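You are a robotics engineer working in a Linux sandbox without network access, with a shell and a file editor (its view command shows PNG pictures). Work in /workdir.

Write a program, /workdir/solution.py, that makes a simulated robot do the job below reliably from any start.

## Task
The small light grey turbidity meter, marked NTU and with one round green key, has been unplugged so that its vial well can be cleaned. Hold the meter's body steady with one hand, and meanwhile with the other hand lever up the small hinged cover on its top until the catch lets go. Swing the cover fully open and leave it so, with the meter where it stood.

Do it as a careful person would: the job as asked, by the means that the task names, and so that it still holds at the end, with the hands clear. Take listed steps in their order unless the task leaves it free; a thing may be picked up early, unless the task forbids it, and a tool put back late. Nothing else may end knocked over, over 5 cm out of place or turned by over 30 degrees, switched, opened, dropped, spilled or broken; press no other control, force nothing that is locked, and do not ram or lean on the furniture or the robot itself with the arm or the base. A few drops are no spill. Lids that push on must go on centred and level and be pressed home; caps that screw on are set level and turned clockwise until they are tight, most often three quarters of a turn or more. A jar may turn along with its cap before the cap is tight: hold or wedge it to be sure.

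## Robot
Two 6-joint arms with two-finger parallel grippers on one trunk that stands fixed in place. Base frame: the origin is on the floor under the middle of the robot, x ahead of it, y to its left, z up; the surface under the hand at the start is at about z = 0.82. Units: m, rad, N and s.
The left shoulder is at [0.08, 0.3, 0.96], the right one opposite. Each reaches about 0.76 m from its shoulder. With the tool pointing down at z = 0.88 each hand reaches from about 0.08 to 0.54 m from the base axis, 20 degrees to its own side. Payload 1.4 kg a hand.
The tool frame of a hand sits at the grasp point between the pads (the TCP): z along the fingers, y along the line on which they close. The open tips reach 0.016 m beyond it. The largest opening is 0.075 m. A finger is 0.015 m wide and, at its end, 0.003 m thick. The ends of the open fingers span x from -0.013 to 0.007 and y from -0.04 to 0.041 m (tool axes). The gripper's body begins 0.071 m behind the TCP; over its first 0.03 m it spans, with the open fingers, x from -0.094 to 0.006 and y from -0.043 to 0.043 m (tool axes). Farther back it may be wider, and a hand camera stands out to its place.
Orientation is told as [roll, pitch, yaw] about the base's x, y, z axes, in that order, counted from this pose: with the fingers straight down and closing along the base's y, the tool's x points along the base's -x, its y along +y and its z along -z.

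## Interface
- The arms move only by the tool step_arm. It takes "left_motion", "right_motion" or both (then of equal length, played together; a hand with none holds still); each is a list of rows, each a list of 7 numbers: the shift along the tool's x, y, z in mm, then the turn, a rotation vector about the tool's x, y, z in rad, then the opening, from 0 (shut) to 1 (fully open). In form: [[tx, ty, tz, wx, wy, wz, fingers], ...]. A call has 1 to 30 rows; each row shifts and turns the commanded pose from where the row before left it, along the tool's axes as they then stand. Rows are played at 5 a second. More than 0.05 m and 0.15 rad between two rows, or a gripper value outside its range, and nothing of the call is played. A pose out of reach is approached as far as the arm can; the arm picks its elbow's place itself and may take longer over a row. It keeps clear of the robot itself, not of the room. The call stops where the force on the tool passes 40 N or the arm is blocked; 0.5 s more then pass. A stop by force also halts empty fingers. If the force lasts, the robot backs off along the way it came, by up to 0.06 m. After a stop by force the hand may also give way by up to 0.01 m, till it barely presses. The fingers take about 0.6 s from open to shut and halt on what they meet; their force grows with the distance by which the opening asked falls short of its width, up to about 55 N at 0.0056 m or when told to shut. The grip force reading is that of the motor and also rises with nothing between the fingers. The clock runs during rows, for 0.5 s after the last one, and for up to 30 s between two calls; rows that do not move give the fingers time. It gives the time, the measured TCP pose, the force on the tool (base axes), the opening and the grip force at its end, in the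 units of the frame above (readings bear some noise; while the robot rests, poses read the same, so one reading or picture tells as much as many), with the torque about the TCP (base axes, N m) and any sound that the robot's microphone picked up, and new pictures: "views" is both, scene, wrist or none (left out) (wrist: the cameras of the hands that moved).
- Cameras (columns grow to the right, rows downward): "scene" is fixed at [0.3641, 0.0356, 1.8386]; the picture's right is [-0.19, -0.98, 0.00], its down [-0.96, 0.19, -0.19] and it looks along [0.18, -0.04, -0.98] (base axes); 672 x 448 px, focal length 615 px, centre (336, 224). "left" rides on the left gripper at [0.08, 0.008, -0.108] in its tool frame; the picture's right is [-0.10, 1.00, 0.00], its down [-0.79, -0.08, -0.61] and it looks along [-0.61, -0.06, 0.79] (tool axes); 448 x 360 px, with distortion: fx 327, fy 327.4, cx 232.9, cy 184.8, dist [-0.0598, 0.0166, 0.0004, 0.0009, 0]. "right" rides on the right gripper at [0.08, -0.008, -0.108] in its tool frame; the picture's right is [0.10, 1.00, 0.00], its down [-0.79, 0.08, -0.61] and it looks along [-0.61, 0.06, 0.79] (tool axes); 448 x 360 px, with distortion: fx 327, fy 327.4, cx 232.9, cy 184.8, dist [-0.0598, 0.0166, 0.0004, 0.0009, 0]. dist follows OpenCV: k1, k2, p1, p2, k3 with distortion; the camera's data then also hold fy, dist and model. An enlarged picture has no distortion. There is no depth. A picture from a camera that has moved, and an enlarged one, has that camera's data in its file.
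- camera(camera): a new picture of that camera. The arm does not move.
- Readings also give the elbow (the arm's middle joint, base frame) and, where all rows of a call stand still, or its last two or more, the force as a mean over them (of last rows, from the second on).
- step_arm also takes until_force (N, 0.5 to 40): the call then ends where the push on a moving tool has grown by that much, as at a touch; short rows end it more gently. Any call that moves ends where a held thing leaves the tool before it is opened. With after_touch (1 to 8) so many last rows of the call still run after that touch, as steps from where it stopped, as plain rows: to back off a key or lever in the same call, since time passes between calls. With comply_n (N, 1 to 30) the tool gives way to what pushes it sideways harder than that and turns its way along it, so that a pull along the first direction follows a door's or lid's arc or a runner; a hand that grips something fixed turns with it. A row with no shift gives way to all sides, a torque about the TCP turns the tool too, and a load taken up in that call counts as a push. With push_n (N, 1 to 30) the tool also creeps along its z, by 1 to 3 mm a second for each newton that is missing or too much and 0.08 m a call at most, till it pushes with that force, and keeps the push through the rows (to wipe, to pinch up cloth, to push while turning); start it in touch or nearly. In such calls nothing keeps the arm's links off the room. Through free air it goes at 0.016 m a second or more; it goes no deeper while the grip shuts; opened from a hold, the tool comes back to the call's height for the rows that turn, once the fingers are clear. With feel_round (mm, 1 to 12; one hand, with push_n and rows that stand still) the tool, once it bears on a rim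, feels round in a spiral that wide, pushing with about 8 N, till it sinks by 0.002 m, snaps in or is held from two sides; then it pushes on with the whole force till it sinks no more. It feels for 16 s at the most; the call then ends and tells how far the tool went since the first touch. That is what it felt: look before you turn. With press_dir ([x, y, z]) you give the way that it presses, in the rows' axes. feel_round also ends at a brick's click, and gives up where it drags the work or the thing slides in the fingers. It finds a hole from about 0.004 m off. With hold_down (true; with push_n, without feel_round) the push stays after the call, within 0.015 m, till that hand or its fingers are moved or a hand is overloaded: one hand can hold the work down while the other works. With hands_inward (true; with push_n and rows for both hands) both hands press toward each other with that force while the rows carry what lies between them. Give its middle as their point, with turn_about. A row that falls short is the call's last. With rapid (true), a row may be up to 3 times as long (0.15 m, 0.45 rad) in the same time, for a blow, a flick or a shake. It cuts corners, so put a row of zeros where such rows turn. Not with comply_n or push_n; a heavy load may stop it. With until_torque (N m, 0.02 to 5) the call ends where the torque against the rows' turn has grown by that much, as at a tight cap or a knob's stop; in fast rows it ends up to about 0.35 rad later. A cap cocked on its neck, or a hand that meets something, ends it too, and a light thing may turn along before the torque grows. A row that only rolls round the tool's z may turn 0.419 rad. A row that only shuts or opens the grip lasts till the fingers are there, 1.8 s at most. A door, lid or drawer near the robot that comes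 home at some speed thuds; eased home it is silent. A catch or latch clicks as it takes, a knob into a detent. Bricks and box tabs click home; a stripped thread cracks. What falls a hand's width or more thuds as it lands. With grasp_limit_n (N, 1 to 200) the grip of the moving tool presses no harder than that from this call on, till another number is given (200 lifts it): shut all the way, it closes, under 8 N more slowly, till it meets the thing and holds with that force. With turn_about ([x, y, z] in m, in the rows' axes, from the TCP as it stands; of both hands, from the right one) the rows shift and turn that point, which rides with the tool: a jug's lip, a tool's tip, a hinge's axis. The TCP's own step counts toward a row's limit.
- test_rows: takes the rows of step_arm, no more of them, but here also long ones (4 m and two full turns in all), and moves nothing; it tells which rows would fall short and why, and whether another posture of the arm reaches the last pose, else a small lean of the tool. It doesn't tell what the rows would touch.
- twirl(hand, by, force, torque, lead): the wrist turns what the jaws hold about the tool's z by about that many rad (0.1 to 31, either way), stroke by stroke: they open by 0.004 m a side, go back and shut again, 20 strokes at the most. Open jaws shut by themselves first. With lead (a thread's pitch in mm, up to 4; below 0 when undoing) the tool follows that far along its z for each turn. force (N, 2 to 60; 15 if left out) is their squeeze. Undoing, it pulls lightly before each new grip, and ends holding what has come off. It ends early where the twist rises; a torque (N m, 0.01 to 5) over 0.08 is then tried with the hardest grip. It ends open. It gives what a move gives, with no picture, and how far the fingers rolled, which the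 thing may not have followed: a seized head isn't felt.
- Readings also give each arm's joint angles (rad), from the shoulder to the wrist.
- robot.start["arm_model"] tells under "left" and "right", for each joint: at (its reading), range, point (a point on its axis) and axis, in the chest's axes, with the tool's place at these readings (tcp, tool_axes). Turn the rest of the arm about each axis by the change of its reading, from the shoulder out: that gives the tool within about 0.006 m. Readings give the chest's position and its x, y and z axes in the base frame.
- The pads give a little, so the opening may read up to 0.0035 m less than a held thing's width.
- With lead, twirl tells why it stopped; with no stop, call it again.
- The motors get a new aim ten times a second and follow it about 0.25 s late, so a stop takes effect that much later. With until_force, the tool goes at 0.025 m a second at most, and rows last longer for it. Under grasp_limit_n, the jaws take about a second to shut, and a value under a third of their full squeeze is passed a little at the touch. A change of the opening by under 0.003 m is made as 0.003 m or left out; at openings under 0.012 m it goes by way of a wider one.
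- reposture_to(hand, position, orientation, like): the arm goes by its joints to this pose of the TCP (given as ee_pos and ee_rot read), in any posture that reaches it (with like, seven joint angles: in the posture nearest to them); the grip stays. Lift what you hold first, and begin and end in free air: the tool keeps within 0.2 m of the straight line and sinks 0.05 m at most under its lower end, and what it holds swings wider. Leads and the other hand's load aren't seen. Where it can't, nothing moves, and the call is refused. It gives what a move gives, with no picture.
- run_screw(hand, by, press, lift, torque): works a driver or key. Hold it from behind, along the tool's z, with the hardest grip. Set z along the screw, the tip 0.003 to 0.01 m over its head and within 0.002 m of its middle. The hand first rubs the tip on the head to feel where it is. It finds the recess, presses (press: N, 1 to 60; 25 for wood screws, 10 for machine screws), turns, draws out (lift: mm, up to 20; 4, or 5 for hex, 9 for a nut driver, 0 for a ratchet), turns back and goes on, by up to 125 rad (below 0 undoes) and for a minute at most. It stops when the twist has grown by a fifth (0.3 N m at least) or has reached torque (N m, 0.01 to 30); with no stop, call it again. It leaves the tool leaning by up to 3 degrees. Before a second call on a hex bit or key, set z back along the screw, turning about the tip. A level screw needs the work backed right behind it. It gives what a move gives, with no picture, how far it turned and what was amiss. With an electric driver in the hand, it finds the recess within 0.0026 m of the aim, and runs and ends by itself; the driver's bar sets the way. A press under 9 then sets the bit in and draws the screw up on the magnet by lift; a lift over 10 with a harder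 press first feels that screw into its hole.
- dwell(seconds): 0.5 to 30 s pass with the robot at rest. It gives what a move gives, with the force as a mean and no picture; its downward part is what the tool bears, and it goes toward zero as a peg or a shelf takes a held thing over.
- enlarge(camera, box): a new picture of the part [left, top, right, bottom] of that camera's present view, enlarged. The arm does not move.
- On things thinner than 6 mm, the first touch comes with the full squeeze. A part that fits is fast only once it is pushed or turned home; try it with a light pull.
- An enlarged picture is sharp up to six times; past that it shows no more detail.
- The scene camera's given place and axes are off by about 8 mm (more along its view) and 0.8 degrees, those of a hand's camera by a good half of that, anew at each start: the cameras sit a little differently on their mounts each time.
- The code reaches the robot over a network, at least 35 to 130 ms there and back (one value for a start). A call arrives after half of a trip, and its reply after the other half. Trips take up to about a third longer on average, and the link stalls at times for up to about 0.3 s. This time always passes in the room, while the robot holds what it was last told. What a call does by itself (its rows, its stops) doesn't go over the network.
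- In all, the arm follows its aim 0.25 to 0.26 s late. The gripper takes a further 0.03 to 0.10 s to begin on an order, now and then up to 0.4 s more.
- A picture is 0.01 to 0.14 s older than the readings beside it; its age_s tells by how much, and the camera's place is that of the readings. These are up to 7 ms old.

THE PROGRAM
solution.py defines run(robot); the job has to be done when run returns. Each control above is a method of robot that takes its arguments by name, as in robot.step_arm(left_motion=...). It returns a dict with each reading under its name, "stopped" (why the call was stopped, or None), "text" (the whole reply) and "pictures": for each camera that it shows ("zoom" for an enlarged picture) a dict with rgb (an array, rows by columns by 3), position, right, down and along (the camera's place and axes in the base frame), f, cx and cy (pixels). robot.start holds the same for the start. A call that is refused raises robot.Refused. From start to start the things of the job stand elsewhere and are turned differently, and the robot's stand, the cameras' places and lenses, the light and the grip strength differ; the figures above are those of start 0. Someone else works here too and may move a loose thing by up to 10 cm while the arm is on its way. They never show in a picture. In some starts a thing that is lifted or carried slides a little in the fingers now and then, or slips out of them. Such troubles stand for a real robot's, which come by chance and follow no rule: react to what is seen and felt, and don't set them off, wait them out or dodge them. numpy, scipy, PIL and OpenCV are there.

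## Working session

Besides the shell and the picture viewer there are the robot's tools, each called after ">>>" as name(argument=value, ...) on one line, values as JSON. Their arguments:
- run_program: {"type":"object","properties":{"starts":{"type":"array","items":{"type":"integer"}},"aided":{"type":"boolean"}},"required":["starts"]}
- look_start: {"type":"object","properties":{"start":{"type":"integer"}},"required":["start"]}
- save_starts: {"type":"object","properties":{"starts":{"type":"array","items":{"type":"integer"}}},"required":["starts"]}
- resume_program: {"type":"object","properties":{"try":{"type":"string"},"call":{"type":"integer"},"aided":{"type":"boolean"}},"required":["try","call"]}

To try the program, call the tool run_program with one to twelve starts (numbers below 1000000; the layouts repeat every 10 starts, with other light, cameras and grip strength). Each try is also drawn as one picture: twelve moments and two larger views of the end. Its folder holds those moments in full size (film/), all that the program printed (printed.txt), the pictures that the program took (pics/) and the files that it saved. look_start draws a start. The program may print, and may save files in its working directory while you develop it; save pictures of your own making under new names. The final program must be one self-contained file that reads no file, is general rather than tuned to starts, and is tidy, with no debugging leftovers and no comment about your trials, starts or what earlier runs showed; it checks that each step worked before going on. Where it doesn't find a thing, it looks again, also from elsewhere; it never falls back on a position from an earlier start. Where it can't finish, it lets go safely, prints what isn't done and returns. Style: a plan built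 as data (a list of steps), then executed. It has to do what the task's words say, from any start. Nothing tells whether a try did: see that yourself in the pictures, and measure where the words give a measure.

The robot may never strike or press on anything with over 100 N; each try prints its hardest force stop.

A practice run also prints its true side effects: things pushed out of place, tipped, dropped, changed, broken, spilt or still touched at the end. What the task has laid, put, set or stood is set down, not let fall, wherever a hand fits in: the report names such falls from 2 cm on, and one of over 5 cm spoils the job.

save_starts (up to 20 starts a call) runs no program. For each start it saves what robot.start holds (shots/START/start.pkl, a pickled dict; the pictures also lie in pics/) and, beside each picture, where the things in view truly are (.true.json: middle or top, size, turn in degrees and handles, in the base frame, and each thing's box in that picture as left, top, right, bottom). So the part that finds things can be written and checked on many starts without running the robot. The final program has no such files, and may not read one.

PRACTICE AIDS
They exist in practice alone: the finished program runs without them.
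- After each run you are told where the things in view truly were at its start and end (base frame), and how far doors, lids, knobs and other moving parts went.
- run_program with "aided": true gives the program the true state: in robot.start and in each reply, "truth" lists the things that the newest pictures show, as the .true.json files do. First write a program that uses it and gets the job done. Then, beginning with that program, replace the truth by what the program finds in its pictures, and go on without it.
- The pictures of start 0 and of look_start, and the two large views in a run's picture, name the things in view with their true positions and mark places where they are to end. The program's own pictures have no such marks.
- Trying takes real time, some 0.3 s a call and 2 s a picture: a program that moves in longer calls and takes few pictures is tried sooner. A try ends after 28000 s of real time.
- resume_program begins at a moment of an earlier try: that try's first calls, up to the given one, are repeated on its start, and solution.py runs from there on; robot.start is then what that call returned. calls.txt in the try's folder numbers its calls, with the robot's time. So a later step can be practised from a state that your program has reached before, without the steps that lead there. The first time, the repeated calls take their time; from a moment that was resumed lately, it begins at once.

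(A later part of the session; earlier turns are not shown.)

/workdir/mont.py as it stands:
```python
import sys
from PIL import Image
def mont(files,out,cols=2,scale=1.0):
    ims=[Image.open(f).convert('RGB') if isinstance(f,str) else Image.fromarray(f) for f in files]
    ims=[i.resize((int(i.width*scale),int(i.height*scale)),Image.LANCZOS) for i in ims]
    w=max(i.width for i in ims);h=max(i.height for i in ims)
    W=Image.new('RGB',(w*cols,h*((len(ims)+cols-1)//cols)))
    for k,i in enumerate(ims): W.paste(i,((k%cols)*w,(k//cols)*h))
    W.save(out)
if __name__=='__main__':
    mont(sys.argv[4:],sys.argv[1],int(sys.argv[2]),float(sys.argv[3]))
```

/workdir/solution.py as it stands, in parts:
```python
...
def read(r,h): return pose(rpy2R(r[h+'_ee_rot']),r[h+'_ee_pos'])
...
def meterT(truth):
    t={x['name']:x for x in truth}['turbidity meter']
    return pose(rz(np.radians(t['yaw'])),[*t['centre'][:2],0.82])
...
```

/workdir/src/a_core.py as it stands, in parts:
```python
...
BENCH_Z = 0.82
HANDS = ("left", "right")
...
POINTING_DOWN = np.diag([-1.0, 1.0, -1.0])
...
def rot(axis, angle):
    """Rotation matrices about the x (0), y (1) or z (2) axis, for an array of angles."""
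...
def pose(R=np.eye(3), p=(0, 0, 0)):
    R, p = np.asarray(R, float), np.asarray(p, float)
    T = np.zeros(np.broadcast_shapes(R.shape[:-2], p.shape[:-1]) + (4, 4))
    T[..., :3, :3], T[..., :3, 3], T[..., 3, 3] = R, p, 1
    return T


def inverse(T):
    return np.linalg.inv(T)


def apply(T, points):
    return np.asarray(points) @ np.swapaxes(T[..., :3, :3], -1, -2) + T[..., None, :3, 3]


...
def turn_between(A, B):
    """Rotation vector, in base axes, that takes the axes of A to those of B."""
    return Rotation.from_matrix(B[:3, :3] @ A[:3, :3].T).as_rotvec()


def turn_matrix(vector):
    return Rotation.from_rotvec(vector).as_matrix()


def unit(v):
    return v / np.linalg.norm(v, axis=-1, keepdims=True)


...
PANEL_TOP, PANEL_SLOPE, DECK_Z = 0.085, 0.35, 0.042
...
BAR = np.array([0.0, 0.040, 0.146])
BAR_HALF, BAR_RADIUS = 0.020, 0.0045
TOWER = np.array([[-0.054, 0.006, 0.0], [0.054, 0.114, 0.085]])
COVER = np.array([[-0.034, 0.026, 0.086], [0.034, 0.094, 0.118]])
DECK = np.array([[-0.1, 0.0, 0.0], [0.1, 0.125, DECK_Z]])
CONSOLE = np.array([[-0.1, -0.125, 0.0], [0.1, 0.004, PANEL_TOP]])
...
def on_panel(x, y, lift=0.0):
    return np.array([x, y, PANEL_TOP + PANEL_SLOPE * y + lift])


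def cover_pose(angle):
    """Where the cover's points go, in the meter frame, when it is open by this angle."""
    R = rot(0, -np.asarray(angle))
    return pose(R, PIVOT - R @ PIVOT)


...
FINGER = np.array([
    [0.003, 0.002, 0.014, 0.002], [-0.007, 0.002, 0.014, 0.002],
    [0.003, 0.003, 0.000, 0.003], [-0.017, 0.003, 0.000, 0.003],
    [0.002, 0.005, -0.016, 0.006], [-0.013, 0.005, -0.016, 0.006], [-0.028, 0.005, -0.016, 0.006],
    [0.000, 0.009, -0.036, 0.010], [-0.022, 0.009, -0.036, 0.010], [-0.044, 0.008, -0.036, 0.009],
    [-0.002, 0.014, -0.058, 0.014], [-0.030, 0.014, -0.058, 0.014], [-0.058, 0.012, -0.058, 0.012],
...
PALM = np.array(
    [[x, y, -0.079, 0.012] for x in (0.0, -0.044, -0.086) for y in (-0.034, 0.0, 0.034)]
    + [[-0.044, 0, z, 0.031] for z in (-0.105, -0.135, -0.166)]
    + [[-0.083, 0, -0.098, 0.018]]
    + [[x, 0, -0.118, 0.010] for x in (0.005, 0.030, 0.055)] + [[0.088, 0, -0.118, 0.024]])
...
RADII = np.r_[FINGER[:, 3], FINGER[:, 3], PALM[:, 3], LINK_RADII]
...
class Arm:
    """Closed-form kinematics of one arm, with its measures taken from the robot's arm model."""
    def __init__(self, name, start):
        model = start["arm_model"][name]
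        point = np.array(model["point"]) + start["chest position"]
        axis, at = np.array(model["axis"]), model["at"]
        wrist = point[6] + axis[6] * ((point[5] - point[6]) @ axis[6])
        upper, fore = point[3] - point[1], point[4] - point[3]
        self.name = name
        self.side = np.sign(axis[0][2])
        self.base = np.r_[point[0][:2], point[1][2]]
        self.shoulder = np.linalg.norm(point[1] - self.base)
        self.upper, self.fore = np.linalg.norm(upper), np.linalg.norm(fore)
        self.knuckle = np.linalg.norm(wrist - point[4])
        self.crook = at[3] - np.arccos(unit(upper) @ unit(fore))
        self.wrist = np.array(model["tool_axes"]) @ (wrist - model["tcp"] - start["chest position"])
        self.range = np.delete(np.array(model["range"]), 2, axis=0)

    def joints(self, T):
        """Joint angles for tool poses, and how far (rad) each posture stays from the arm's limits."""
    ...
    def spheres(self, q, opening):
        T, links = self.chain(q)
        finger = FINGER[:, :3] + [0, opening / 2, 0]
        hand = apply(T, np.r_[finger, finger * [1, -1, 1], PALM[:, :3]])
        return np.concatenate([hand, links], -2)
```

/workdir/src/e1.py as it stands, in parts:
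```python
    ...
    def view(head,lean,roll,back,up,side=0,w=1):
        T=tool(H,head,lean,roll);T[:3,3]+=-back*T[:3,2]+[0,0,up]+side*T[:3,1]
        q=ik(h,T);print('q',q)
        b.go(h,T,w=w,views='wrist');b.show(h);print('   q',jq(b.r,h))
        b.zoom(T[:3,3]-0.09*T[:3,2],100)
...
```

View /tmp/a.png

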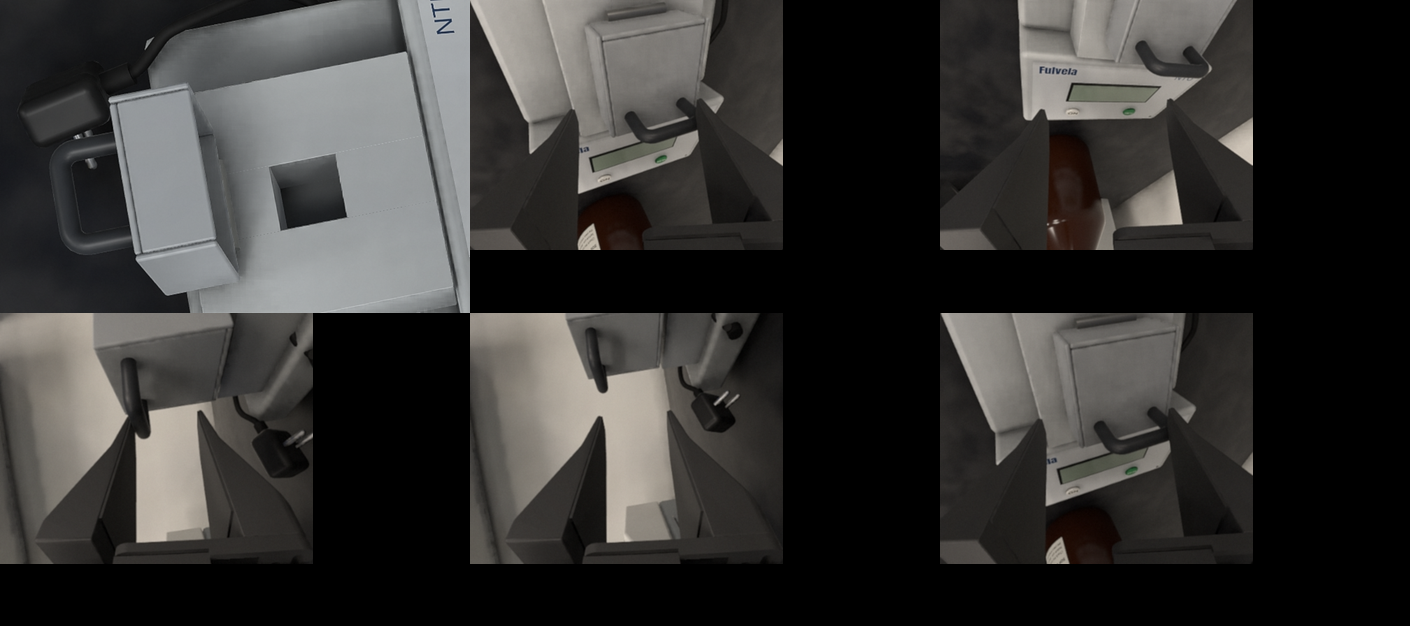

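```bash
cd /workdir
cat > src/b_vision.py <<'E'


# ---------------------------------------------------------------- the meter's outline

class Solid:
    """A convex block: a box whose top may slope along y, with edges rounded by a radius."""

    def __init__(self, box, slope=0.0, radius=0.0):
        low, high = box[0] + radius, box[1] - radius
        corners = np.array([[x, y, z] for x in (low[0], high[0]) for y in (low[1], high[1]) for z in (low[2], high[2])])
        corners[1::2, 2] += slope * corners[1::2, 1]
        self.radius = radius
        self.normals = unit(np.array([[-1, 0, 0], [1, 0, 0], [0, -1, 0], [0, 1, 0], [0, 0, -1], [0, -slope, 1.0]]))
        self.offsets = (corners @ self.normals.T).max(0) + radius
        touches = np.abs(corners @ self.normals.T + radius - self.offsets) < 1e-9
        self.edges = [(corners[i], corners[j], np.flatnonzero(touches[i] & touches[j]))
                      for i in range(8) for j in range(i) if (touches[i] & touches[j]).sum() == 2]

    def crossed(self, starts, rays):
        """Whether each ray from its start passes through the block."""
        rate = rays @ self.normals.T
        room = (self.offsets - starts @ self.normals.T) / np.where(np.abs(rate) < 1e-9, 1e-9, rate)
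        enter = np.where(rate < 0, room, 0).max(-1)
        return np.where(rate < 0, np.inf, room).min(-1) > np.maximum(enter, 0)

    def outline(self, eye):
        """Edges seen from the eye: the silhouette of a rounded block, all near edges of a sharp one."""
        lines = []
        for a, b, faces in self.edges:
            facing = (self.normals[faces] @ (eye - a) > self.radius).sum()
            if facing == 1 or (facing == 2 and not self.radius):
                side = unit(np.cross(b - a, eye - a))
                side *= np.sign(side @ self.normals[faces].sum(0))
                lines.append(line(a + self.radius * side, b + self.radius * side, side))
        return np.concatenate(lines) if lines else np.zeros((0, 9))


def line(a, b, side, spacing=0.004):
    """Samples along an edge, as rows of point, direction and the direction to its outer side."""
    n = max(1, int(np.linalg.norm(b - a) / spacing))
    points = a + (np.arange(n)[:, None] + 0.5) / n * (b - a)
    return np.c_[points, np.tile(unit(b - a), (n, 1)), np.tile(side, (n, 1))]


def loop(corners, spacing=0.004):
    middle = np.mean(corners, 0)
    return np.concatenate([line(a, b, unit((a + b) / 2 - middle), spacing)
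                           for a, b in zip(corners, np.roll(corners, -1, 0))])


def panel_frame(half, front, rear):
    return loop(np.array([on_panel(x, y) for x, y in ((-half, front), (half, front), (half, rear), (-half, rear))]))


BODY_SOLIDS = [Solid(CONSOLE, PANEL_SLOPE, 0.006), Solid(DECK, radius=0.006), Solid(TOWER)]
COVER_SOLID = Solid(COVER)
BEZEL_OUTER = panel_frame(0.052, -0.067, -0.030)
BEZEL_INNER = panel_frame(0.049, -0.064, -0.033)
GREEN_KEY = loop(np.array([on_panel(0.04 + 0.009 * np.cos(a), -0.0925 + 0.0085 * np.sin(a), 0.002)
                           for a in np.linspace(0, 2 * np.pi, 16, endpoint=False)]))
BOW_LINES = [(BAR + [-0.014, 0, 0], BAR + [0.014, 0, 0])] + [
    (BAR + [s * BAR_HALF, 0, a], BAR + [s * b, 0, c]) for s in (-1, 1)
    for a, b, c in ((-0.006, BAR_HALF, -0.026),)]
DARK, EITHER, BRIGHT = 1, 0, -1


def meter_outline(eye, angle):
    """Visible edge samples of the meter (in its frame), their polarity, and which ones ride on the cover."""
    hinge = cover_pose(angle)
    cover_eye = apply(inverse(hinge), [eye])[0]
    bow = []
    for a, b in BOW_LINES:
        side = unit(np.cross(b - a, cover_eye - a))
        if abs(unit(b - a) @ unit(cover_eye - a)) < 0.95:
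            bow += [line(a + s * BAR_RADIUS * side, b + s * BAR_RADIUS * side, s * side, 0.0016) for s in (-1, 1)]
    parts = [(s.outline(eye), BRIGHT if s.radius else EITHER, s, False) for s in BODY_SOLIDS]
    parts += [(COVER_SOLID.outline(cover_eye), EITHER, COVER_SOLID, True), (np.concatenate(bow), DARK, None, True)]
    if BODY_SOLIDS[0].normals[5] @ unit(eye - on_panel(0, -0.05)) > 0.15:
        parts += [(edge, polarity, BODY_SOLIDS[0], False)
                  for edge, polarity in ((BEZEL_OUTER, DARK), (BEZEL_INNER, BRIGHT), (GREEN_KEY, DARK))]
    samples, polarities, moving = [], [], []
    for edge, polarity, own, on_cover in parts:
        if on_cover:
            edge = np.c_[apply(hinge, edge[:, :3]), edge[:, 3:6] @ hinge[:3, :3].T, edge[:, 6:] @ hinge[:3, :3].T]
        rays = unit(eye - edge[:, :3])
        starts = edge[:, :3] + 0.003 * rays
        seen = np.ones(len(edge), bool)
        for solid in BODY_SOLIDS + [COVER_SOLID]:
            if solid is not own:
                frame = inverse(hinge) if solid is COVER_SOLID else np.eye(4)
                seen &= ~solid.crossed(apply(frame, starts), rays @ frame[:3, :3].T)
                if polarity == BRIGHT and edge is not BEZEL_INNER:
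                    seen &= ~solid.crossed(apply(frame, starts), -rays @ frame[:3, :3].T)
        samples.append(edge[seen])
        polarities.append(np.full(seen.sum(), polarity))
        moving.append(np.full(seen.sum(), on_cover))
    return np.concatenate(samples), np.concatenate(polarities), np.concatenate(moving)


# ---------------------------------------------------------------- pictures

class View:
    """An undistorted picture with its camera, its brightness gradients and a mask of what the robot hides."""

    BINS = 16

    def __init__(self, picture):
        self.focal = np.array([picture["f"], picture.get("fy", picture["f"])], float)
        self.centre = np.array([picture["cx"], picture["cy"]], float)
        self.rgb = np.ascontiguousarray(picture["rgb"])
        self.size = np.array(self.rgb.shape[1::-1])
        if picture.get("dist") is not None:
            K = np.array([[self.focal[0], 0, self.centre[0]], [0, self.focal[1], self.centre[1]], [0, 0, 1]])
            maps = cv2.initUndistortRectifyMap(K, np.array(picture["dist"], float), None, K,
                                               tuple(map(int, self.size)), cv2.CV_32FC1)
            self.rgb = cv2.remap(self.rgb, *maps, cv2.INTER_CUBIC, borderMode=cv2.BORDER_REPLICATE)
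        axes = np.c_[picture["right"], picture["down"], picture["along"]]
        self.camera = pose(Rotation.from_matrix(axes).as_matrix(), picture["position"])
        grey = (self.rgb @ np.array([0.5, 0.25, 0.25])).astype(np.float32)
        grey = cv2.GaussianBlur(grey / max(np.percentile(grey, 97), 60), (0, 0), 0.9)
        self.gradient = np.dstack([cv2.Sobel(grey, -1, 1, 0), cv2.Sobel(grey, -1, 0, 1)]) / 8
        self.hidden = np.zeros(grey.shape, np.uint8)

    def project(self, local):
        return self.centre + self.focal * local[..., :2] / np.maximum(local[..., 2:], 0.01)

    def pixels(self, points):
        return self.project(apply(inverse(self.camera), points))

    def hide(self, centres, radii):
        """Masks the convex outline of some spheres."""
        local = apply(inverse(self.camera), centres)
        ahead = local[:, 2] > 0.02
        if ahead.any():
            turn = np.linspace(0, 2 * np.pi, 8, endpoint=False)
            ring = np.c_[np.cos(turn), np.sin(turn), 0 * turn]
            rim = self.project(local[ahead, None] + radii[ahead, None, None] * ring).reshape(-1, 2)
            cv2.fillConvexPoly(self.hidden, cv2.convexHull(np.clip(rim, -5000, 5000).astype(np.int32)), 1)

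    def shows(self, uv, border=4):
        inside = ((uv > border) & (uv < self.size - 1 - border)).all(-1)
        at = np.clip(np.rint(uv), 0, self.size - 1).astype(int)
        return inside & (self.hidden[at[..., 1], at[..., 0]] == 0)

    def edges(self, T, samples):
        """Pixels and outward normals of edge samples whose frame is at T in the camera's frame."""
        uv = self.project(apply(T, samples[:, :3]))
        along = self.project(apply(T, samples[:, :3] + 1e-4 * samples[:, 3:6])) - uv
        outward = self.project(apply(T, samples[:, :3] + 1e-4 * samples[:, 6:])) - uv
        normal = unit(along[..., ::-1] * [1, -1] + 1e-12)
        return uv, normal * np.sign((normal * outward).sum(-1, keepdims=True) + 1e-12)

    def edge_maps(self, spread):
        """Per direction, then per direction of either sign: how clearly such an edge lies within spread pixels."""
        strength = np.linalg.norm(self.gradient, axis=-1) + 1e-6
        disc = cv2.getStructuringElement(cv2.MORPH_ELLIPSE, (2 * spread + 1,) * 2)
        maps = []
        for a in np.arange(self.BINS) * 2 * np.pi / self.BINS:
            agreement = np.maximum(self.gradient @ np.float32([np.cos(a), np.sin(a)]) / strength, 0)
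            response = strength ** 2 / (strength ** 2 + 0.02 ** 2) * agreement ** 8
            maps.append(cv2.GaussianBlur(cv2.dilate(response, disc), (0, 0), spread / 2))
        maps = np.array(maps)
        maps = np.concatenate([maps, 0.7 * np.maximum(maps, np.roll(maps, self.BINS // 2, 0))])
        maps[:, self.hidden > 0] = maps[:, [0, -1]] = maps[:, :, [0, -1]] = 0.3
        return maps

    def agreement(self, maps, uv, normal, polarity):
        turn = np.arctan2(normal[..., 1], normal[..., 0]) + np.pi * (polarity == BRIGHT)
        layer = np.rint(turn * self.BINS / (2 * np.pi)).astype(int) % self.BINS + self.BINS * (polarity == EITHER)
        at = np.clip(np.rint(uv), 0, self.size - 1).astype(int)
        return maps[layer, at[..., 1], at[..., 0]].mean(-1)

    def nearest_edges(self, uv, normal, polarity, reach):
        """Offset along each normal to the best edge within reach, and how clear that edge is (0 to 1)."""
        steps = np.arange(-reach - 0.5, reach + 0.51, 0.5)
        at = (uv[:, None] + steps[:, None] * normal[:, None]).astype(np.float32)
        gradient = cv2.remap(self.gradient, at[..., 0], at[..., 1], cv2.INTER_LINEAR)
        across = (gradient * normal[:, None]).sum(-1)
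        across = np.where(polarity[:, None] == EITHER, np.abs(across), across * polarity[:, None])
        before, here, after = across[:, :-2], across[:, 1:-1], across[:, 2:]
        peak = (here > before) & (here >= after) & (here > 0.85 * np.linalg.norm(gradient[:, 1:-1], axis=-1))
        clear = np.where(peak, here ** 2 / (here ** 2 + 0.012 ** 2), 0)
        best = (clear * np.exp(-(steps[1:-1] / reach) ** 2)).argmax(1)
        i = np.arange(len(uv))
        curve = np.minimum(before[i, best] - 2 * here[i, best] + after[i, best], -1e-9)
        fine = np.clip(0.25 * (before[i, best] - after[i, best]) / curve, -0.25, 0.25)
        return steps[1:-1][best] + fine, clear[i, best]


def fit_edges(view, outline, x, sigma, reaches):
    """Adjusts the parameters x (zero-mean prior with sigma) so that an outline lies on the picture's edges.

    outline(x) gives samples, their polarity, and a function from parameters to their places in the camera's
    frame. Returns the parameters, their covariance, and for each visible sample how well it is matched.
    """
    x, covariance, matched = np.array(x, float), np.diag(sigma ** 2), np.zeros(0)
    for reach in reaches:
        frame, samples, polarity, place = outline(x)
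        uv, normal = view.edges(frame, samples)
        seen = view.shows(uv)
        if seen.sum() < 12:
            return x, covariance, np.zeros(0)
        uv, normal = uv[seen], normal[seen]
        offset, clear = view.nearest_edges(uv, normal, polarity[seen], reach)
        J = np.stack([((view.project(place(x + 1e-5 * e)[seen]) - uv) * normal).sum(-1) / 1e-5
                      for e in np.eye(len(x))], -1)
        step = np.zeros(len(x))
        for _ in range(5):
            miss = offset - J @ step
            weight = clear / (1 + (miss / (0.4 * reach)) ** 2) ** 2 / 2.0 ** 2
            covariance = np.linalg.inv(J.T @ (J * weight[:, None]) + np.diag(sigma ** -2.0))
            step = covariance @ (J.T @ (weight * offset) - x / sigma ** 2)
        x = x + step
        matched = clear * np.exp(-(miss / 1.8) ** 2)
    return x, covariance, matched


def nudged(camera, x):
    """A camera pose turned by x[:3] about its own axes and shifted by x[3:6] along them."""
    return camera @ pose(turn_matrix(x[..., :3]), x[..., 3:6])


class Sighting:
    """The meter fitted in one picture. Parameters: the camera's error (6), the meter's x, y, yaw, the cover."""

    def __init__(self, view, camera, meter, angle, sigma, x=np.zeros(10), reaches=(8, 6, 4, 3, 2.5, 2, 2)):
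        def state(x):
            return (nudged(camera, x), pose(rot(2, x[8]) @ meter[:3, :3], meter[:3, 3] + [x[6], x[7], 0]),
                    angle + x[9])

        def outline(x):
            C, M, a = state(x)
            samples, polarity, moving = meter_outline((inverse(M) @ C)[:3, 3], a)
            self.on_cover = moving[view.shows(view.project(apply(inverse(C) @ M, samples[:, :3])))]

            def place(y):
                C, M, b = state(y)
                points = np.where(moving[:, None], apply(cover_pose(b - a), samples[:, :3]), samples[:, :3])
                return apply(inverse(C) @ M, points)

            return inverse(C) @ M, samples, polarity, place

        self.x, self.covariance, self.matched = fit_edges(view, outline, x, sigma, reaches)
        self.camera, self.meter, self.angle = state(self.x)
        self.support = self.matched.mean() if len(self.matched) else 0.0
        self.score = (self.matched - 0.25).sum() - ((self.x / sigma) ** 2).sum()


SCENE_ERROR = [0.008] * 3 + [0.005, 0.005, 0.008]
SEARCH_AREA = ((0.25, 0.85), (-0.35, 0.45))


def best_apart(scores, places, count, apart):
    """Indices of the best few scores whose places lie apart."""
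    chosen, scores = [], scores.copy()
    while len(chosen) < count and np.isfinite(scores).any():
        chosen.append(scores.argmax())
        scores[np.linalg.norm(places - places[chosen[-1]], axis=-1) < apart] = -np.inf
    return chosen


def search_meter(view):
    """Seeks the meter's body anywhere on the bench in a scene picture."""
    maps = view.edge_maps(4)
    grid = np.stack(np.meshgrid(*[np.arange(a, b, 0.01) for a, b in SEARCH_AREA], [BENCH_Z]), -1).reshape(-1, 3)
    uv = view.pixels(grid + [0, 0, PANEL_TOP])
    inside = ((uv > 0) & (uv < view.size - 1)).all(-1)
    grid, uv = grid[inside], uv[inside].astype(int)
    brightness = cv2.blur(view.rgb.mean(-1), (41, 41))[uv[:, 1], uv[:, 0]]
    grid = grid[brightness > 1.3 * np.percentile(brightness, 20)]
    if not len(grid):
        return None
    scores, meters = [], []
    for yaw in np.radians(np.arange(0, 360, 5)):
        M = pose(rot(2, yaw), grid)
        eye = (inverse(pose(rot(2, yaw), np.median(grid, 0))) @ view.camera)[:3, 3]
        samples, polarity, moving = meter_outline(eye, 0.0)
        use = np.flatnonzero(~moving & (polarity != EITHER))[::3]
        scores.append(view.agreement(maps, *view.edges(inverse(view.camera) @ M, samples[use]), polarity[use]))
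        meters.append(M)
    scores, meters = np.concatenate(scores), np.concatenate(meters)
    places = np.c_[meters[:, :2, 3], 0.12 * meters[:, :2, 0]]
    found = [sight_from_scene(view, meters[i], 0.0) for i in best_apart(scores, places, 4, 0.04)]
    return max(found, key=lambda s: s.score)


def sight_from_scene(view, meter, angle, reaches=(8, 6, 4, 3)):
    """Fits the meter near a known pose in a scene picture, with the cover at whatever angle fits best."""
    sigma = np.array(SCENE_ERROR + [0.03, 0.03, 0.2, 0.02])
    body = Sighting(view, view.camera, meter, angle, sigma, reaches=reaches)
    maps = view.edge_maps(2)
    frame = inverse(body.camera) @ body.meter
    angles, scores = np.radians(np.arange(0, 91, 2.0)), []
    for a in angles:
        samples, polarity, moving = meter_outline(inverse(frame)[:3, 3], a)
        scores.append(view.agreement(maps, *view.edges(frame, samples[moving]), polarity[moving]))
    sigma[9] = 0.1
    fits = [Sighting(view, view.camera, meter, angles[i], sigma, np.r_[body.x[:9], 0], (4, 3, 2, 2))
            for i in best_apart(np.array(scores), angles[:, None], 3, 0.07)]
    return max(fits, key=lambda s: s.score)


def sight_from_hand(view, camera, meter, angle, doubt, angle_doubt):
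    """Finds where a hand camera truly is from its picture of the meter; doubt scales the search."""
    sigma = np.r_[doubt * np.array([0.06] * 3 + [0.014] * 3), 1e-5, 1e-5, 1e-5, angle_doubt]
    maps = view.edge_maps(4)
    samples, polarity, _ = meter_outline((inverse(meter) @ camera)[:3, 3], angle)
    samples, polarity = samples[::2], polarity[::2]
    span = np.arange(-int(22 * doubt), int(22 * doubt) + 1) * 4.0
    shifts = np.stack(np.meshgrid(span, span), -1).reshape(-1, 2)
    turns = np.c_[shifts[:, 1], -shifts[:, 0], np.zeros((len(shifts), 8))] / view.focal[0]
    bar = apply(inverse(camera) @ meter @ cover_pose(angle), [BAR])[0]
    scores, guesses = [], []
    for roll in np.linspace(-1.5, 1.5, 5) * sigma[2]:
        for nearer in np.linspace(-2.1, 2.1, 7) * sigma[5]:
            spin = roll * unit(bar)
            x = np.r_[spin, nearer * unit(bar), np.zeros(4)]
            uv, normal = view.edges(inverse(nudged(camera, x)) @ meter, samples)
            near = ((uv > -span[-1]) & (uv < view.size + span[-1])).all(-1)
            if near.sum() > 12:
                fit = view.agreement(maps, uv[near] + shifts[:, None], normal[near], polarity[near])
                guesses.append(x + turns)
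                scores.append((fit - 0.3) * near.sum() - 0.2 * ((guesses[-1] / sigma) ** 2).sum(-1))
    if not scores:
        return None
    scores, guesses = np.concatenate(scores), np.concatenate(guesses)
    fits = [Sighting(view, camera, meter, angle, sigma, guesses[i], (12, 9, 7, 5, 4, 3, 2.5, 2, 2))
            for i in best_apart(scores, guesses[:, :6] / sigma[:6], 5, 0.9)]
    return max(fits, key=lambda s: s.score)
E
cat > dev.py <<'E'
import pickle,json,time,glob,os,sys
for f in ('a_core','b_vision','c_plan','d_run'):
    if os.path.exists(f'/workdir/src/{f}.py'): exec(compile(open(f'/workdir/src/{f}.py').read(),f,'exec'))
from mont import mont
np.set_printoptions(precision=3,suppress=True,linewidth=200)
def truth(i):
    return {x['name']:x for x in json.load(open(f'/workdir/shots/{i}/pics/000_scene.true.json'))['things']}
def trueM(i):
    t=truth(i%10)['turbidity meter'];return pose(rot(2,np.radians(t['yaw'])),[*t['centre'][:2],.82])
def trueD(i):
    t=truth(i%10+10)['bottle-top dispenser'];return np.array([t['centre'][0]+.034,t['centre'][1],.82])
def start(i): return pickle.load(open(f'/workdir/shots/{i}/start.pkl','rb'))
def yaw(M): return np.degrees(np.arctan2(M[1,0],M[0,0]))
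def draw(v,s,k=1):
    im=cv2.resize(v.rgb,None,fx=k,fy=k,interpolation=2)
    im[cv2.resize(v.hidden,None,fx=k,fy=k,interpolation=0)>0,2]=120
    T=inverse(s.camera)@s.meter;S,p,m=meter_outline(inverse(T)[:3,3],s.angle)
    for (u,w),q in zip((v.edges(T,S)[0]+.5)*k-.5,p):
        if abs(u)<1e4 and abs(w)<1e4: cv2.circle(im,(int(u*16),int(w*16)),12,[(0,200,255),(255,0,0),(0,255,0)][q],-1,cv2.LINE_AA,4)
    return im
def loadpic(f):
    from PIL import Image
    c=json.load(open(f[:-3]+'json'));c['rgb']=np.array(Image.open(f).convert('RGB'));return c
E
cat > /tmp/t1.py <<'E'
from dev import *
for i in range(20):
    t=time.time();v=View(start(i)['pictures']['scene']);s=search_meter(v);M=trueM(i)
    print(i,((s.meter-M)[:2,3]*1000).round(1),round((yaw(s.meter)-yaw(M)+180)%360-180,1),'ang',round(np.degrees(s.angle),1),'sup',round(s.support,2),round(s.score),s.x[:6],round(time.time()-t,1))
E
python3 /tmp/t1.py
```

```text
0 [-1.1 -9.2] -0.5 ang 0.1 sup 0.81 377 [-0.002  0.001 -0.     0.    -0.    -0.   ] 8.0
1 [-2.7 -5.2] -0.7 ang 0.2 sup 0.84 373 [-0.009  0.001 -0.     0.     0.     0.006] 8.0
2 [ 2.5 -2.6] -0.3 ang -0.2 sup 0.83 384 [-0.003 -0.009  0.003  0.    -0.001 -0.005] 8.5
3 [-0.2 -4. ] 0.3 ang 0.3 sup 0.78 377 [-0.003  0.001 -0.    -0.    -0.001 -0.003] 8.8
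4 [ 8.7 -9.9] -0.7 ang 1.2 sup 0.72 344 [-0.    -0.006  0.002  0.    -0.    -0.004] 9.3
5 [ 1.4 20.2] -0.1 ang 1.1 sup 0.84 375 [-0.01   0.001 -0.     0.     0.     0.013] 9.5
6 [1.4 2.8] -0.2 ang -0.1 sup 0.84 381 [-0.005  0.004 -0.001 -0.    -0.003 -0.016] 7.4
7 [ 8.9 -6. ] -0.6 ang 2.0 sup 0.8 399 [ 0.004  0.007 -0.003 -0.     0.001  0.003] 10.9
8 [-6.2  3.2] 0.5 ang -0.6 sup 0.81 394 [ 0.008  0.004 -0.002 -0.    -0.    -0.005] 9.9
9 [-7.6 -6.5] -1.2 ang -0.5 sup 0.84 382 [-0.001 -0.003  0.    -0.    -0.    -0.004] 9.3
10 [ -3.  -15.7] -0.5 ang 1.1 sup 0.82 383 [-0.001 -0.001  0.     0.     0.     0.011] 10.3
11 [-0.2 13.6] -0.4 ang 0.1 sup 0.85 398 [-0.008  0.002 -0.001 -0.     0.     0.003] 6.9
12 [-4.7 16.8] 0.0 ang 0.5 sup 0.81 373 [-0.013  0.009 -0.003 -0.     0.     0.006] 12.0
13 [-9.7 -1.9] 0.3 ang 0.2 sup 0.8 365 [ 0.002  0.003 -0.001 -0.     0.     0.003] 8.5
14 [ 1.8 -0.9] -0.4 ang 0.7 sup 0.75 339 [-0.002  0.002 -0.     0.     0.     0.008] 10.3
15 [6.2 5. ] 1.2 ang 0.1 sup 0.85 377 [-0.005 -0.003  0.001  0.    -0.001 -0.007] 8.9
16 [-7.1  8.7] 0.3 ang 0.1 sup 0.89 368 [ 0.     0.004 -0.001 -0.    -0.    -0.004] 9.8
17 [  7.4 -10.3] -0.2 ang 1.8 sup 0.79 392 [-0.01   0.    -0.     0.    -0.     0.002] 8.2
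18 [11.3 17.7] 0.6 ang 1.0 sup 0.76 370 [-0.003  0.003 -0.001  0.    -0.    -0.002] 9.6
19 [-15.    3.5] -0.5 ang 0.6 sup 0.82 369 [-0.005 -0.002  0.     0.    -0.    -0.001] 9.4
```

```bash
cd /workdir; cat >> src/a_core.py <<'E'


def limbs(spheres):
    """Splits an arm's spheres, with their radii, into roughly convex groups."""
    n = len(FINGER)
    cuts = [0, n, 2 * n, 2 * n + 13, 2 * n + len(PALM), len(RADII) - 2, len(RADII)]
    groups = [np.arange(a, b) for a, b in zip(cuts, cuts[1:])]
    groups[0], groups[1] = groups[0][:-2], groups[1][:-2]
    groups[-1] = np.r_[groups[-1][0] - 1, groups[-1]]
    return [(spheres[g], RADII[g]) for g in groups]
E
cat > /tmp/t2.py <<'E'
from dev import *
out=[]
def readT(r,h): return pose(Rotation.from_euler('xyz',r[h+'_ee_rot']).as_matrix()@POINTING_DOWN,r[h+'_ee_pos'])
for run in ('004_start3','005_start3','007_start13'):
  L=pickle.load(open(f'runs/{run}/log.pkl','rb'));M=trueM(3);n=0
  for r in L[1:]:
    for h in HANDS:
      if h in r.get('pictures',{}):
        n+=1
        if run[:3]=='005' and n>3 or run[:3]=='007' and n in (3,4,7): continue
        ang={x['name']:x for x in r['truth']}.get('turbidity meter lid',{}).get('now',0)
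        a=Arm(h,L[0]);v=View(r['pictures'][h]);T=readT(r,h)
        for c,rad in limbs(a.spheres(a.joints(T)[0],r[h+'_width']))[:3]: v.hide(c,rad+.001)
        t=time.time();s=sight_from_hand(v,v.camera,M,np.radians(ang),1.0,0.01)
        Tt=s.camera@inverse(v.camera)@T
        print(run,h,'dp',((Tt-T)[:3,3]*1000).round(1),'dr',np.degrees(turn_between(T,Tt)).round(1),'tool',(T[:3,:3].T@np.degrees(turn_between(T,Tt))).round(1),'sup',round(s.support,2),len(s.matched),round(s.score),round(time.time()-t,1))
        out.append(draw(v,s))
mont(out[:16],'/tmp/a.png',4,.85)
E
python3 /tmp/t2.py
```

```text
004_start3 left dp [ 2.6 -4.6 -2.8] dr [ 1.  -0.7  1.9] tool [-2.  -0.1 -1.1] sup 0.61 437 157 2.5
004_start3 left dp [ 2.3 -5.5 -2.4] dr [ 0.2 -0.4  1.9] tool [-1.6 -0.2 -1.1] sup 0.56 343 105 1.9
004_start3 left dp [ 2.8 -3.8 -0.3] dr [-0.5  0.6  1.1] tool [-0.6  0.3 -1.2] sup 0.66 202 82 1.5
004_start3 left dp [ 3.3 -5.5 -2.3] dr [ 0.1 -0.2  2.3] tool [-1.8 -0.2 -1.4] sup 0.55 304 91 1.8
004_start3 left dp [-4.5  4.3  2.3] dr [-0.7  0.5 -0.6] tool [ 0.8  0.1 -0.6] sup 0.92 53 35 1.1
004_start3 left dp [-2.8 -1.7 -6.2] dr [-1.7 -0.1  1.3] tool [-1.   1.2 -1.5] sup 0.64 305 118 1.8
004_start3 left dp [12.   2.   1.7] dr [-2.1  2.1  1. ] tool [-0.8 -0.7 -2.9] sup 0.59 207 69 1.5
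004_start3 left dp [ 7.1 -2.7 -4.2] dr [ 1.9 -0.7  2.3] tool [-1.4 -2.7 -0.5] sup 0.63 331 125 1.9
004_start3 left dp [-3.5 -3.2 -5.4] dr [ 0.  -1.2  2.1] tool [-1.6  1.4 -1.3] sup 0.68 504 217 2.3
005_start3 right dp [-1.4  7.2  4.3] dr [-0.6 -2.2 -2.4] tool [ 2.8 -1.3  1.2] sup 0.68 485 207 2.2
005_start3 right dp [1.5 6.  5.5] dr [-1.1 -2.  -2.1] tool [ 2.9 -0.9  0.7] sup 0.64 307 119 2.2
005_start3 right dp [0.7 5.9 8.1] dr [-1.1 -1.7 -2.3] tool [ 2.9 -0.7  0.9] sup 0.64 289 110 2.1
007_start13 left dp [ 5.6 -0.4 -3. ] dr [ 0.9 -2.5  1.1] tool [-0.4 -2.7 -1. ] sup 0.69 341 150 1.2
007_start13 left dp [ 7.8 -0.7 -2.3] dr [ 1.5 -2.5  0.8] tool [-0.7 -2.9 -0.5] sup 0.56 336 104 1.2
007_start13 left dp [5.9 0.4 3.8] dr [-0.   1.8  1.1] tool [-1.5 -0.9 -1.2] sup 0.62 207 76 0.8
007_start13 left dp [ 2.5 -2.7 -6.1] dr [ 1.5 -1.6  1.9] tool [-2.2  1.3 -1.4] sup 0.53 460 126 1.5
```

View /tmp/a.png

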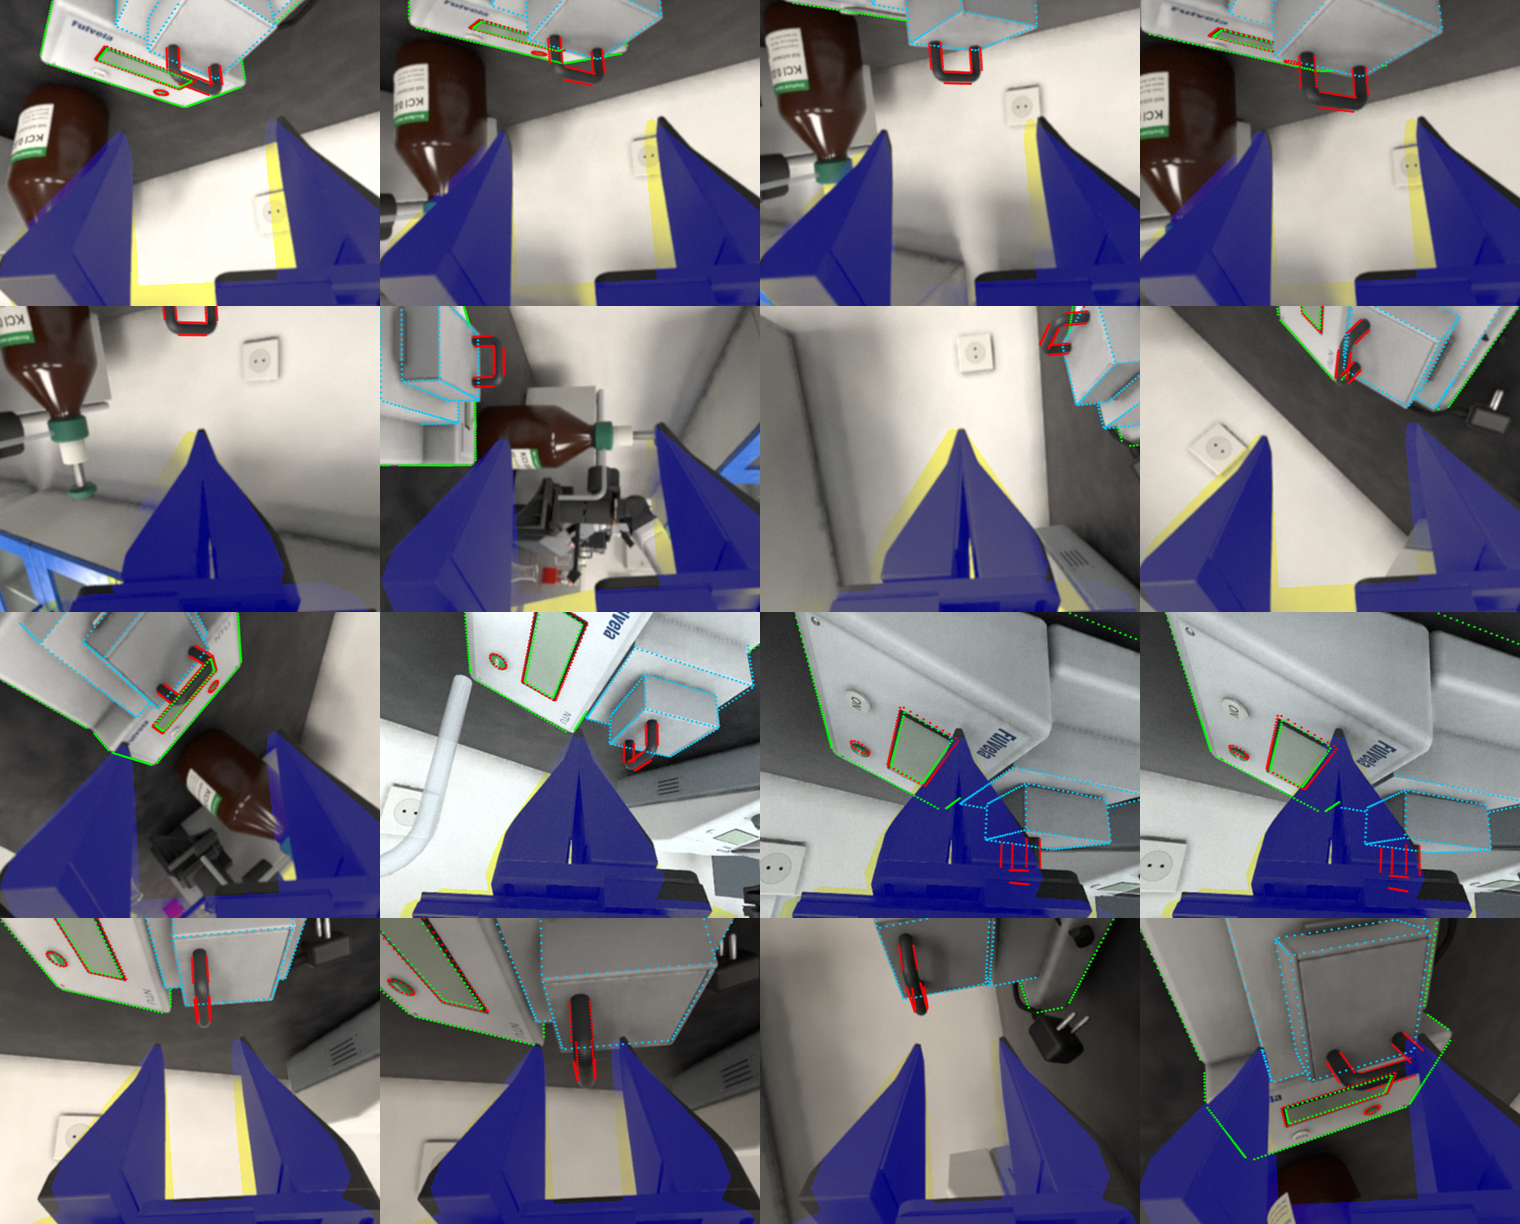

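```bash
cd /workdir; cat > bundle.py <<'E'
# dev: refine the meter's dimensions from many pictures
import dev
from dev import *
G=dev.__dict__
def readT(r,h): return pose(Rotation.from_euler('xyz',r[h+'_ee_rot']).as_matrix()@POINTING_DOWN,r[h+'_ee_pos'])
P0=dict(top=.085,slope=.35,cx=.1,cf=-.125,cr=.004,cb=0.,crad=.006,dx=.1,dr=.125,dz=.042,drad=.006,tx=.054,tf=.006,tr=.114,tz=.085,lx=.034,lf=.026,lr=.094,lb=.086,lz=.118,
 by=.04,bz=.146,bh=.02,br=.0045,ox=.052,of=-.067,orr=-.03,ix=.049,iff=-.064,ir=-.033,ol=0.,kx=.04,ky=-.0925,kr=.009,kl=.002)
SG={k:.002 for k in P0};SG.update(slope=.005,cx=.0002,dx=.0002,cf=.0005,dr=.0005,kx=.0003,ky=.0005,by=.0004,tz=.0003)
K=list(P0)
def setp(v):
    p=dict(zip(K,v));G['PANEL_TOP']=p['top'];G['PANEL_SLOPE']=p['slope'];A=np.array
    G['BODY_SOLIDS']=[Solid(A([[-p['cx'],p['cf'],p['cb']],[p['cx'],p['cr'],p['top']]]),p['slope'],p['crad']),Solid(A([[-p['dx'],0,p['cb']],[p['dx'],p['dr'],p['dz']]]),radius=p['drad']),Solid(A([[-p['tx'],p['tf'],0],[p['tx'],p['tr'],p['tz']]]))]
    G['COVER_SOLID']=Solid(A([[-p['lx'],p['lf'],p['lb']],[p['lx'],p['lr'],p['lz']]]))
    G['BEZEL_OUTER']=panel_frame(p['ox'],p['of'],p['orr'])+[0,0,p['ol'],0,0,0,0,0,0];G['BEZEL_INNER']=panel_frame(p['ix'],p['iff'],p['ir'])+[0,0,p['ol'],0,0,0,0,0,0]
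    G['GREEN_KEY']=loop(A([on_panel(p['kx']+p['kr']*np.cos(a),p['ky']+.944*p['kr']*np.sin(a),p['kl']) for a in np.linspace(0,2*np.pi,16,endpoint=False)]))
    B=A([0,p['by'],p['bz']]);G['BAR_RADIUS']=p['br']
    G['BOW_LINES']=[(B+[-.0125,0,0],B+[.0125,0,0])]+[(B+[s*p['bh'],0,-.0075],B+[s*p['bh'],0,-.025]) for s in (-1,1)]
def bundle(obs,iters=(4,3,3,2.5,2,2)):
    v0=np.array(list(P0.values()))+1e-5*np.arange(len(K))/7;v=v0.copy();sg=np.array([SG[k] for k in K])
    for reach in iters:
        H=np.diag(sg**-2.);g=-(v-v0)/sg**2;sup=[];setp(v);D=[]
        for o in obs:
            s=Sighting(o['v'],o['c'],o['M'],o['a'],o['sig'],o['x'],(reach,reach));o['x']=s.x;o['s']=s;sup.append(s.support)
            T=inverse(s.camera)@s.meter;S,p,m=meter_outline(inverse(T)[:3,3],s.angle);uv,n=o['v'].edges(T,S);seen=o['v'].shows(uv)
            off,cl=o['v'].nearest_edges(uv,n,p,reach);w=cl*seen/(1+(off/(.5*reach))**2)**2/4
            Jp=np.stack([((o['v'].project(apply(inverse(nudged(s.camera,1e-5*e))@s.meter,S[:,:3]))-uv)*n).sum(-1)/1e-5 for e in np.eye(6)],-1)
            D.append((T,S,uv,n,off,w,Jp,np.zeros((len(S),len(K)))))
        for k in range(len(K)):
            u=v.copy();u[k]+=1e-7;setp(u)
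            for o,(T,S,uv,n,off,w,Jp,J) in zip(obs,D):
                S2=meter_outline(inverse(T)[:3,3],o['s'].angle)[0]
                if len(S2)==len(S): J[:,k]=((o['v'].project(apply(T,S2[:,:3]))-uv)*n).sum(-1)/1e-7
        for T,S,uv,n,off,w,Jp,J in D:
            J=J-Jp@np.linalg.solve(Jp.T@(Jp*w[:,None])+np.eye(6)*10,Jp.T@(J*w[:,None]))
            H+=J.T@(J*w[:,None]);g+=J.T@(w*off)
        v=v+np.linalg.solve(H,g);print(np.mean(sup).round(3),flush=True)
    print({k:round(x,4) for k,x in zip(K,v.tolist())});setp(v)
if __name__=='__main__':
    obs=[];sg=np.array([.06]*3+[.014]*3+[1e-5]*4)
    for run in ('004_start3','005_start3','007_start13'):
      L=pickle.load(open(f'runs/{run}/log.pkl','rb'));M=trueM(3);n=0
      for r in L[1:]:
        for h in HANDS:
          if h in r.get('pictures',{}):
            n+=1
            if run[:3]=='005' and n>3 or run[:3]=='007' and n in (3,4): continue
            ang=np.radians({x['name']:x for x in r['truth']}.get('turbidity meter lid',{}).get('now',0))
            a=Arm(h,L[0]);v=View(r['pictures'][h]);T=readT(r,h)
            for c,rad in limbs(a.spheres(a.joints(T)[0],r[h+'_width']))[:3]: v.hide(c,rad+.003)
            s=sight_from_hand(v,v.camera,M,ang,1.0,1e-5);obs.append(dict(v=v,c=v.camera,M=M,a=ang,sig=sg,x=s.x))
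    for f,i,ang in (('003_start4/pics/001',4,0),('003_start4/pics/002',4,0),('003_start6/pics/001',6,0),('003_start6/pics/002',6,0),('007_start13/pics/021',3,np.pi/2)):
        v=View(loadpic(f'runs/{f}_zoom.png'));s0=search_meter(View(loadpic(f'runs/{f[:-3]}000_scene.png')))
        sig=np.array(SCENE_ERROR+[.03,.03,.2,1e-5])
        s=Sighting(v,s0.camera,s0.meter,ang,sig,reaches=(12,8,6,4,3));obs.append(dict(v=v,c=s0.camera,M=s0.meter,a=ang,sig=sig,x=s.x))
    bundle(obs,(5,4,4,3,3,3,2.5,2.5))
    mont([draw(o['v'],o['s']) for o in obs[-4:]],'/tmp/a.png',2)
E
time python3 bundle.py
```

```text
0.655
0.737
0.757
0.758
0.759
0.76
0.759
0.761
{'top': 0.0829, 'slope': 0.3495, 'cx': 0.1, 'cf': -0.1249, 'cr': 0.0052, 'cb': 0.0041, 'crad': 0.006, 'dx': 0.1, 'dr': 0.125, 'dz': 0.0447, 'drad': 0.0058, 'tx': 0.0543, 'tf': 0.0058, 'tr': 0.1146, 'tz': 0.0849, 'lx': 0.0347, 'lf': 0.0254, 'lr': 0.0948, 'lb': 0.0865, 'lz': 0.1196, 'by': 0.04, 'bz': 0.1462, 'bh': 0.0201, 'br': 0.0042, 'ox': 0.053, 'of': -0.0678, 'orr': -0.0298, 'ix': 0.0499, 'iff': -0.0653, 'ir': -0.0332, 'ol': 0.0021, 'kx': 0.0401, 'ky': -0.0928, 'kr': 0.0095, 'kl': 0.0024}
real	1m38.027s
user	1m36.282s
sys	0m1.911s
```

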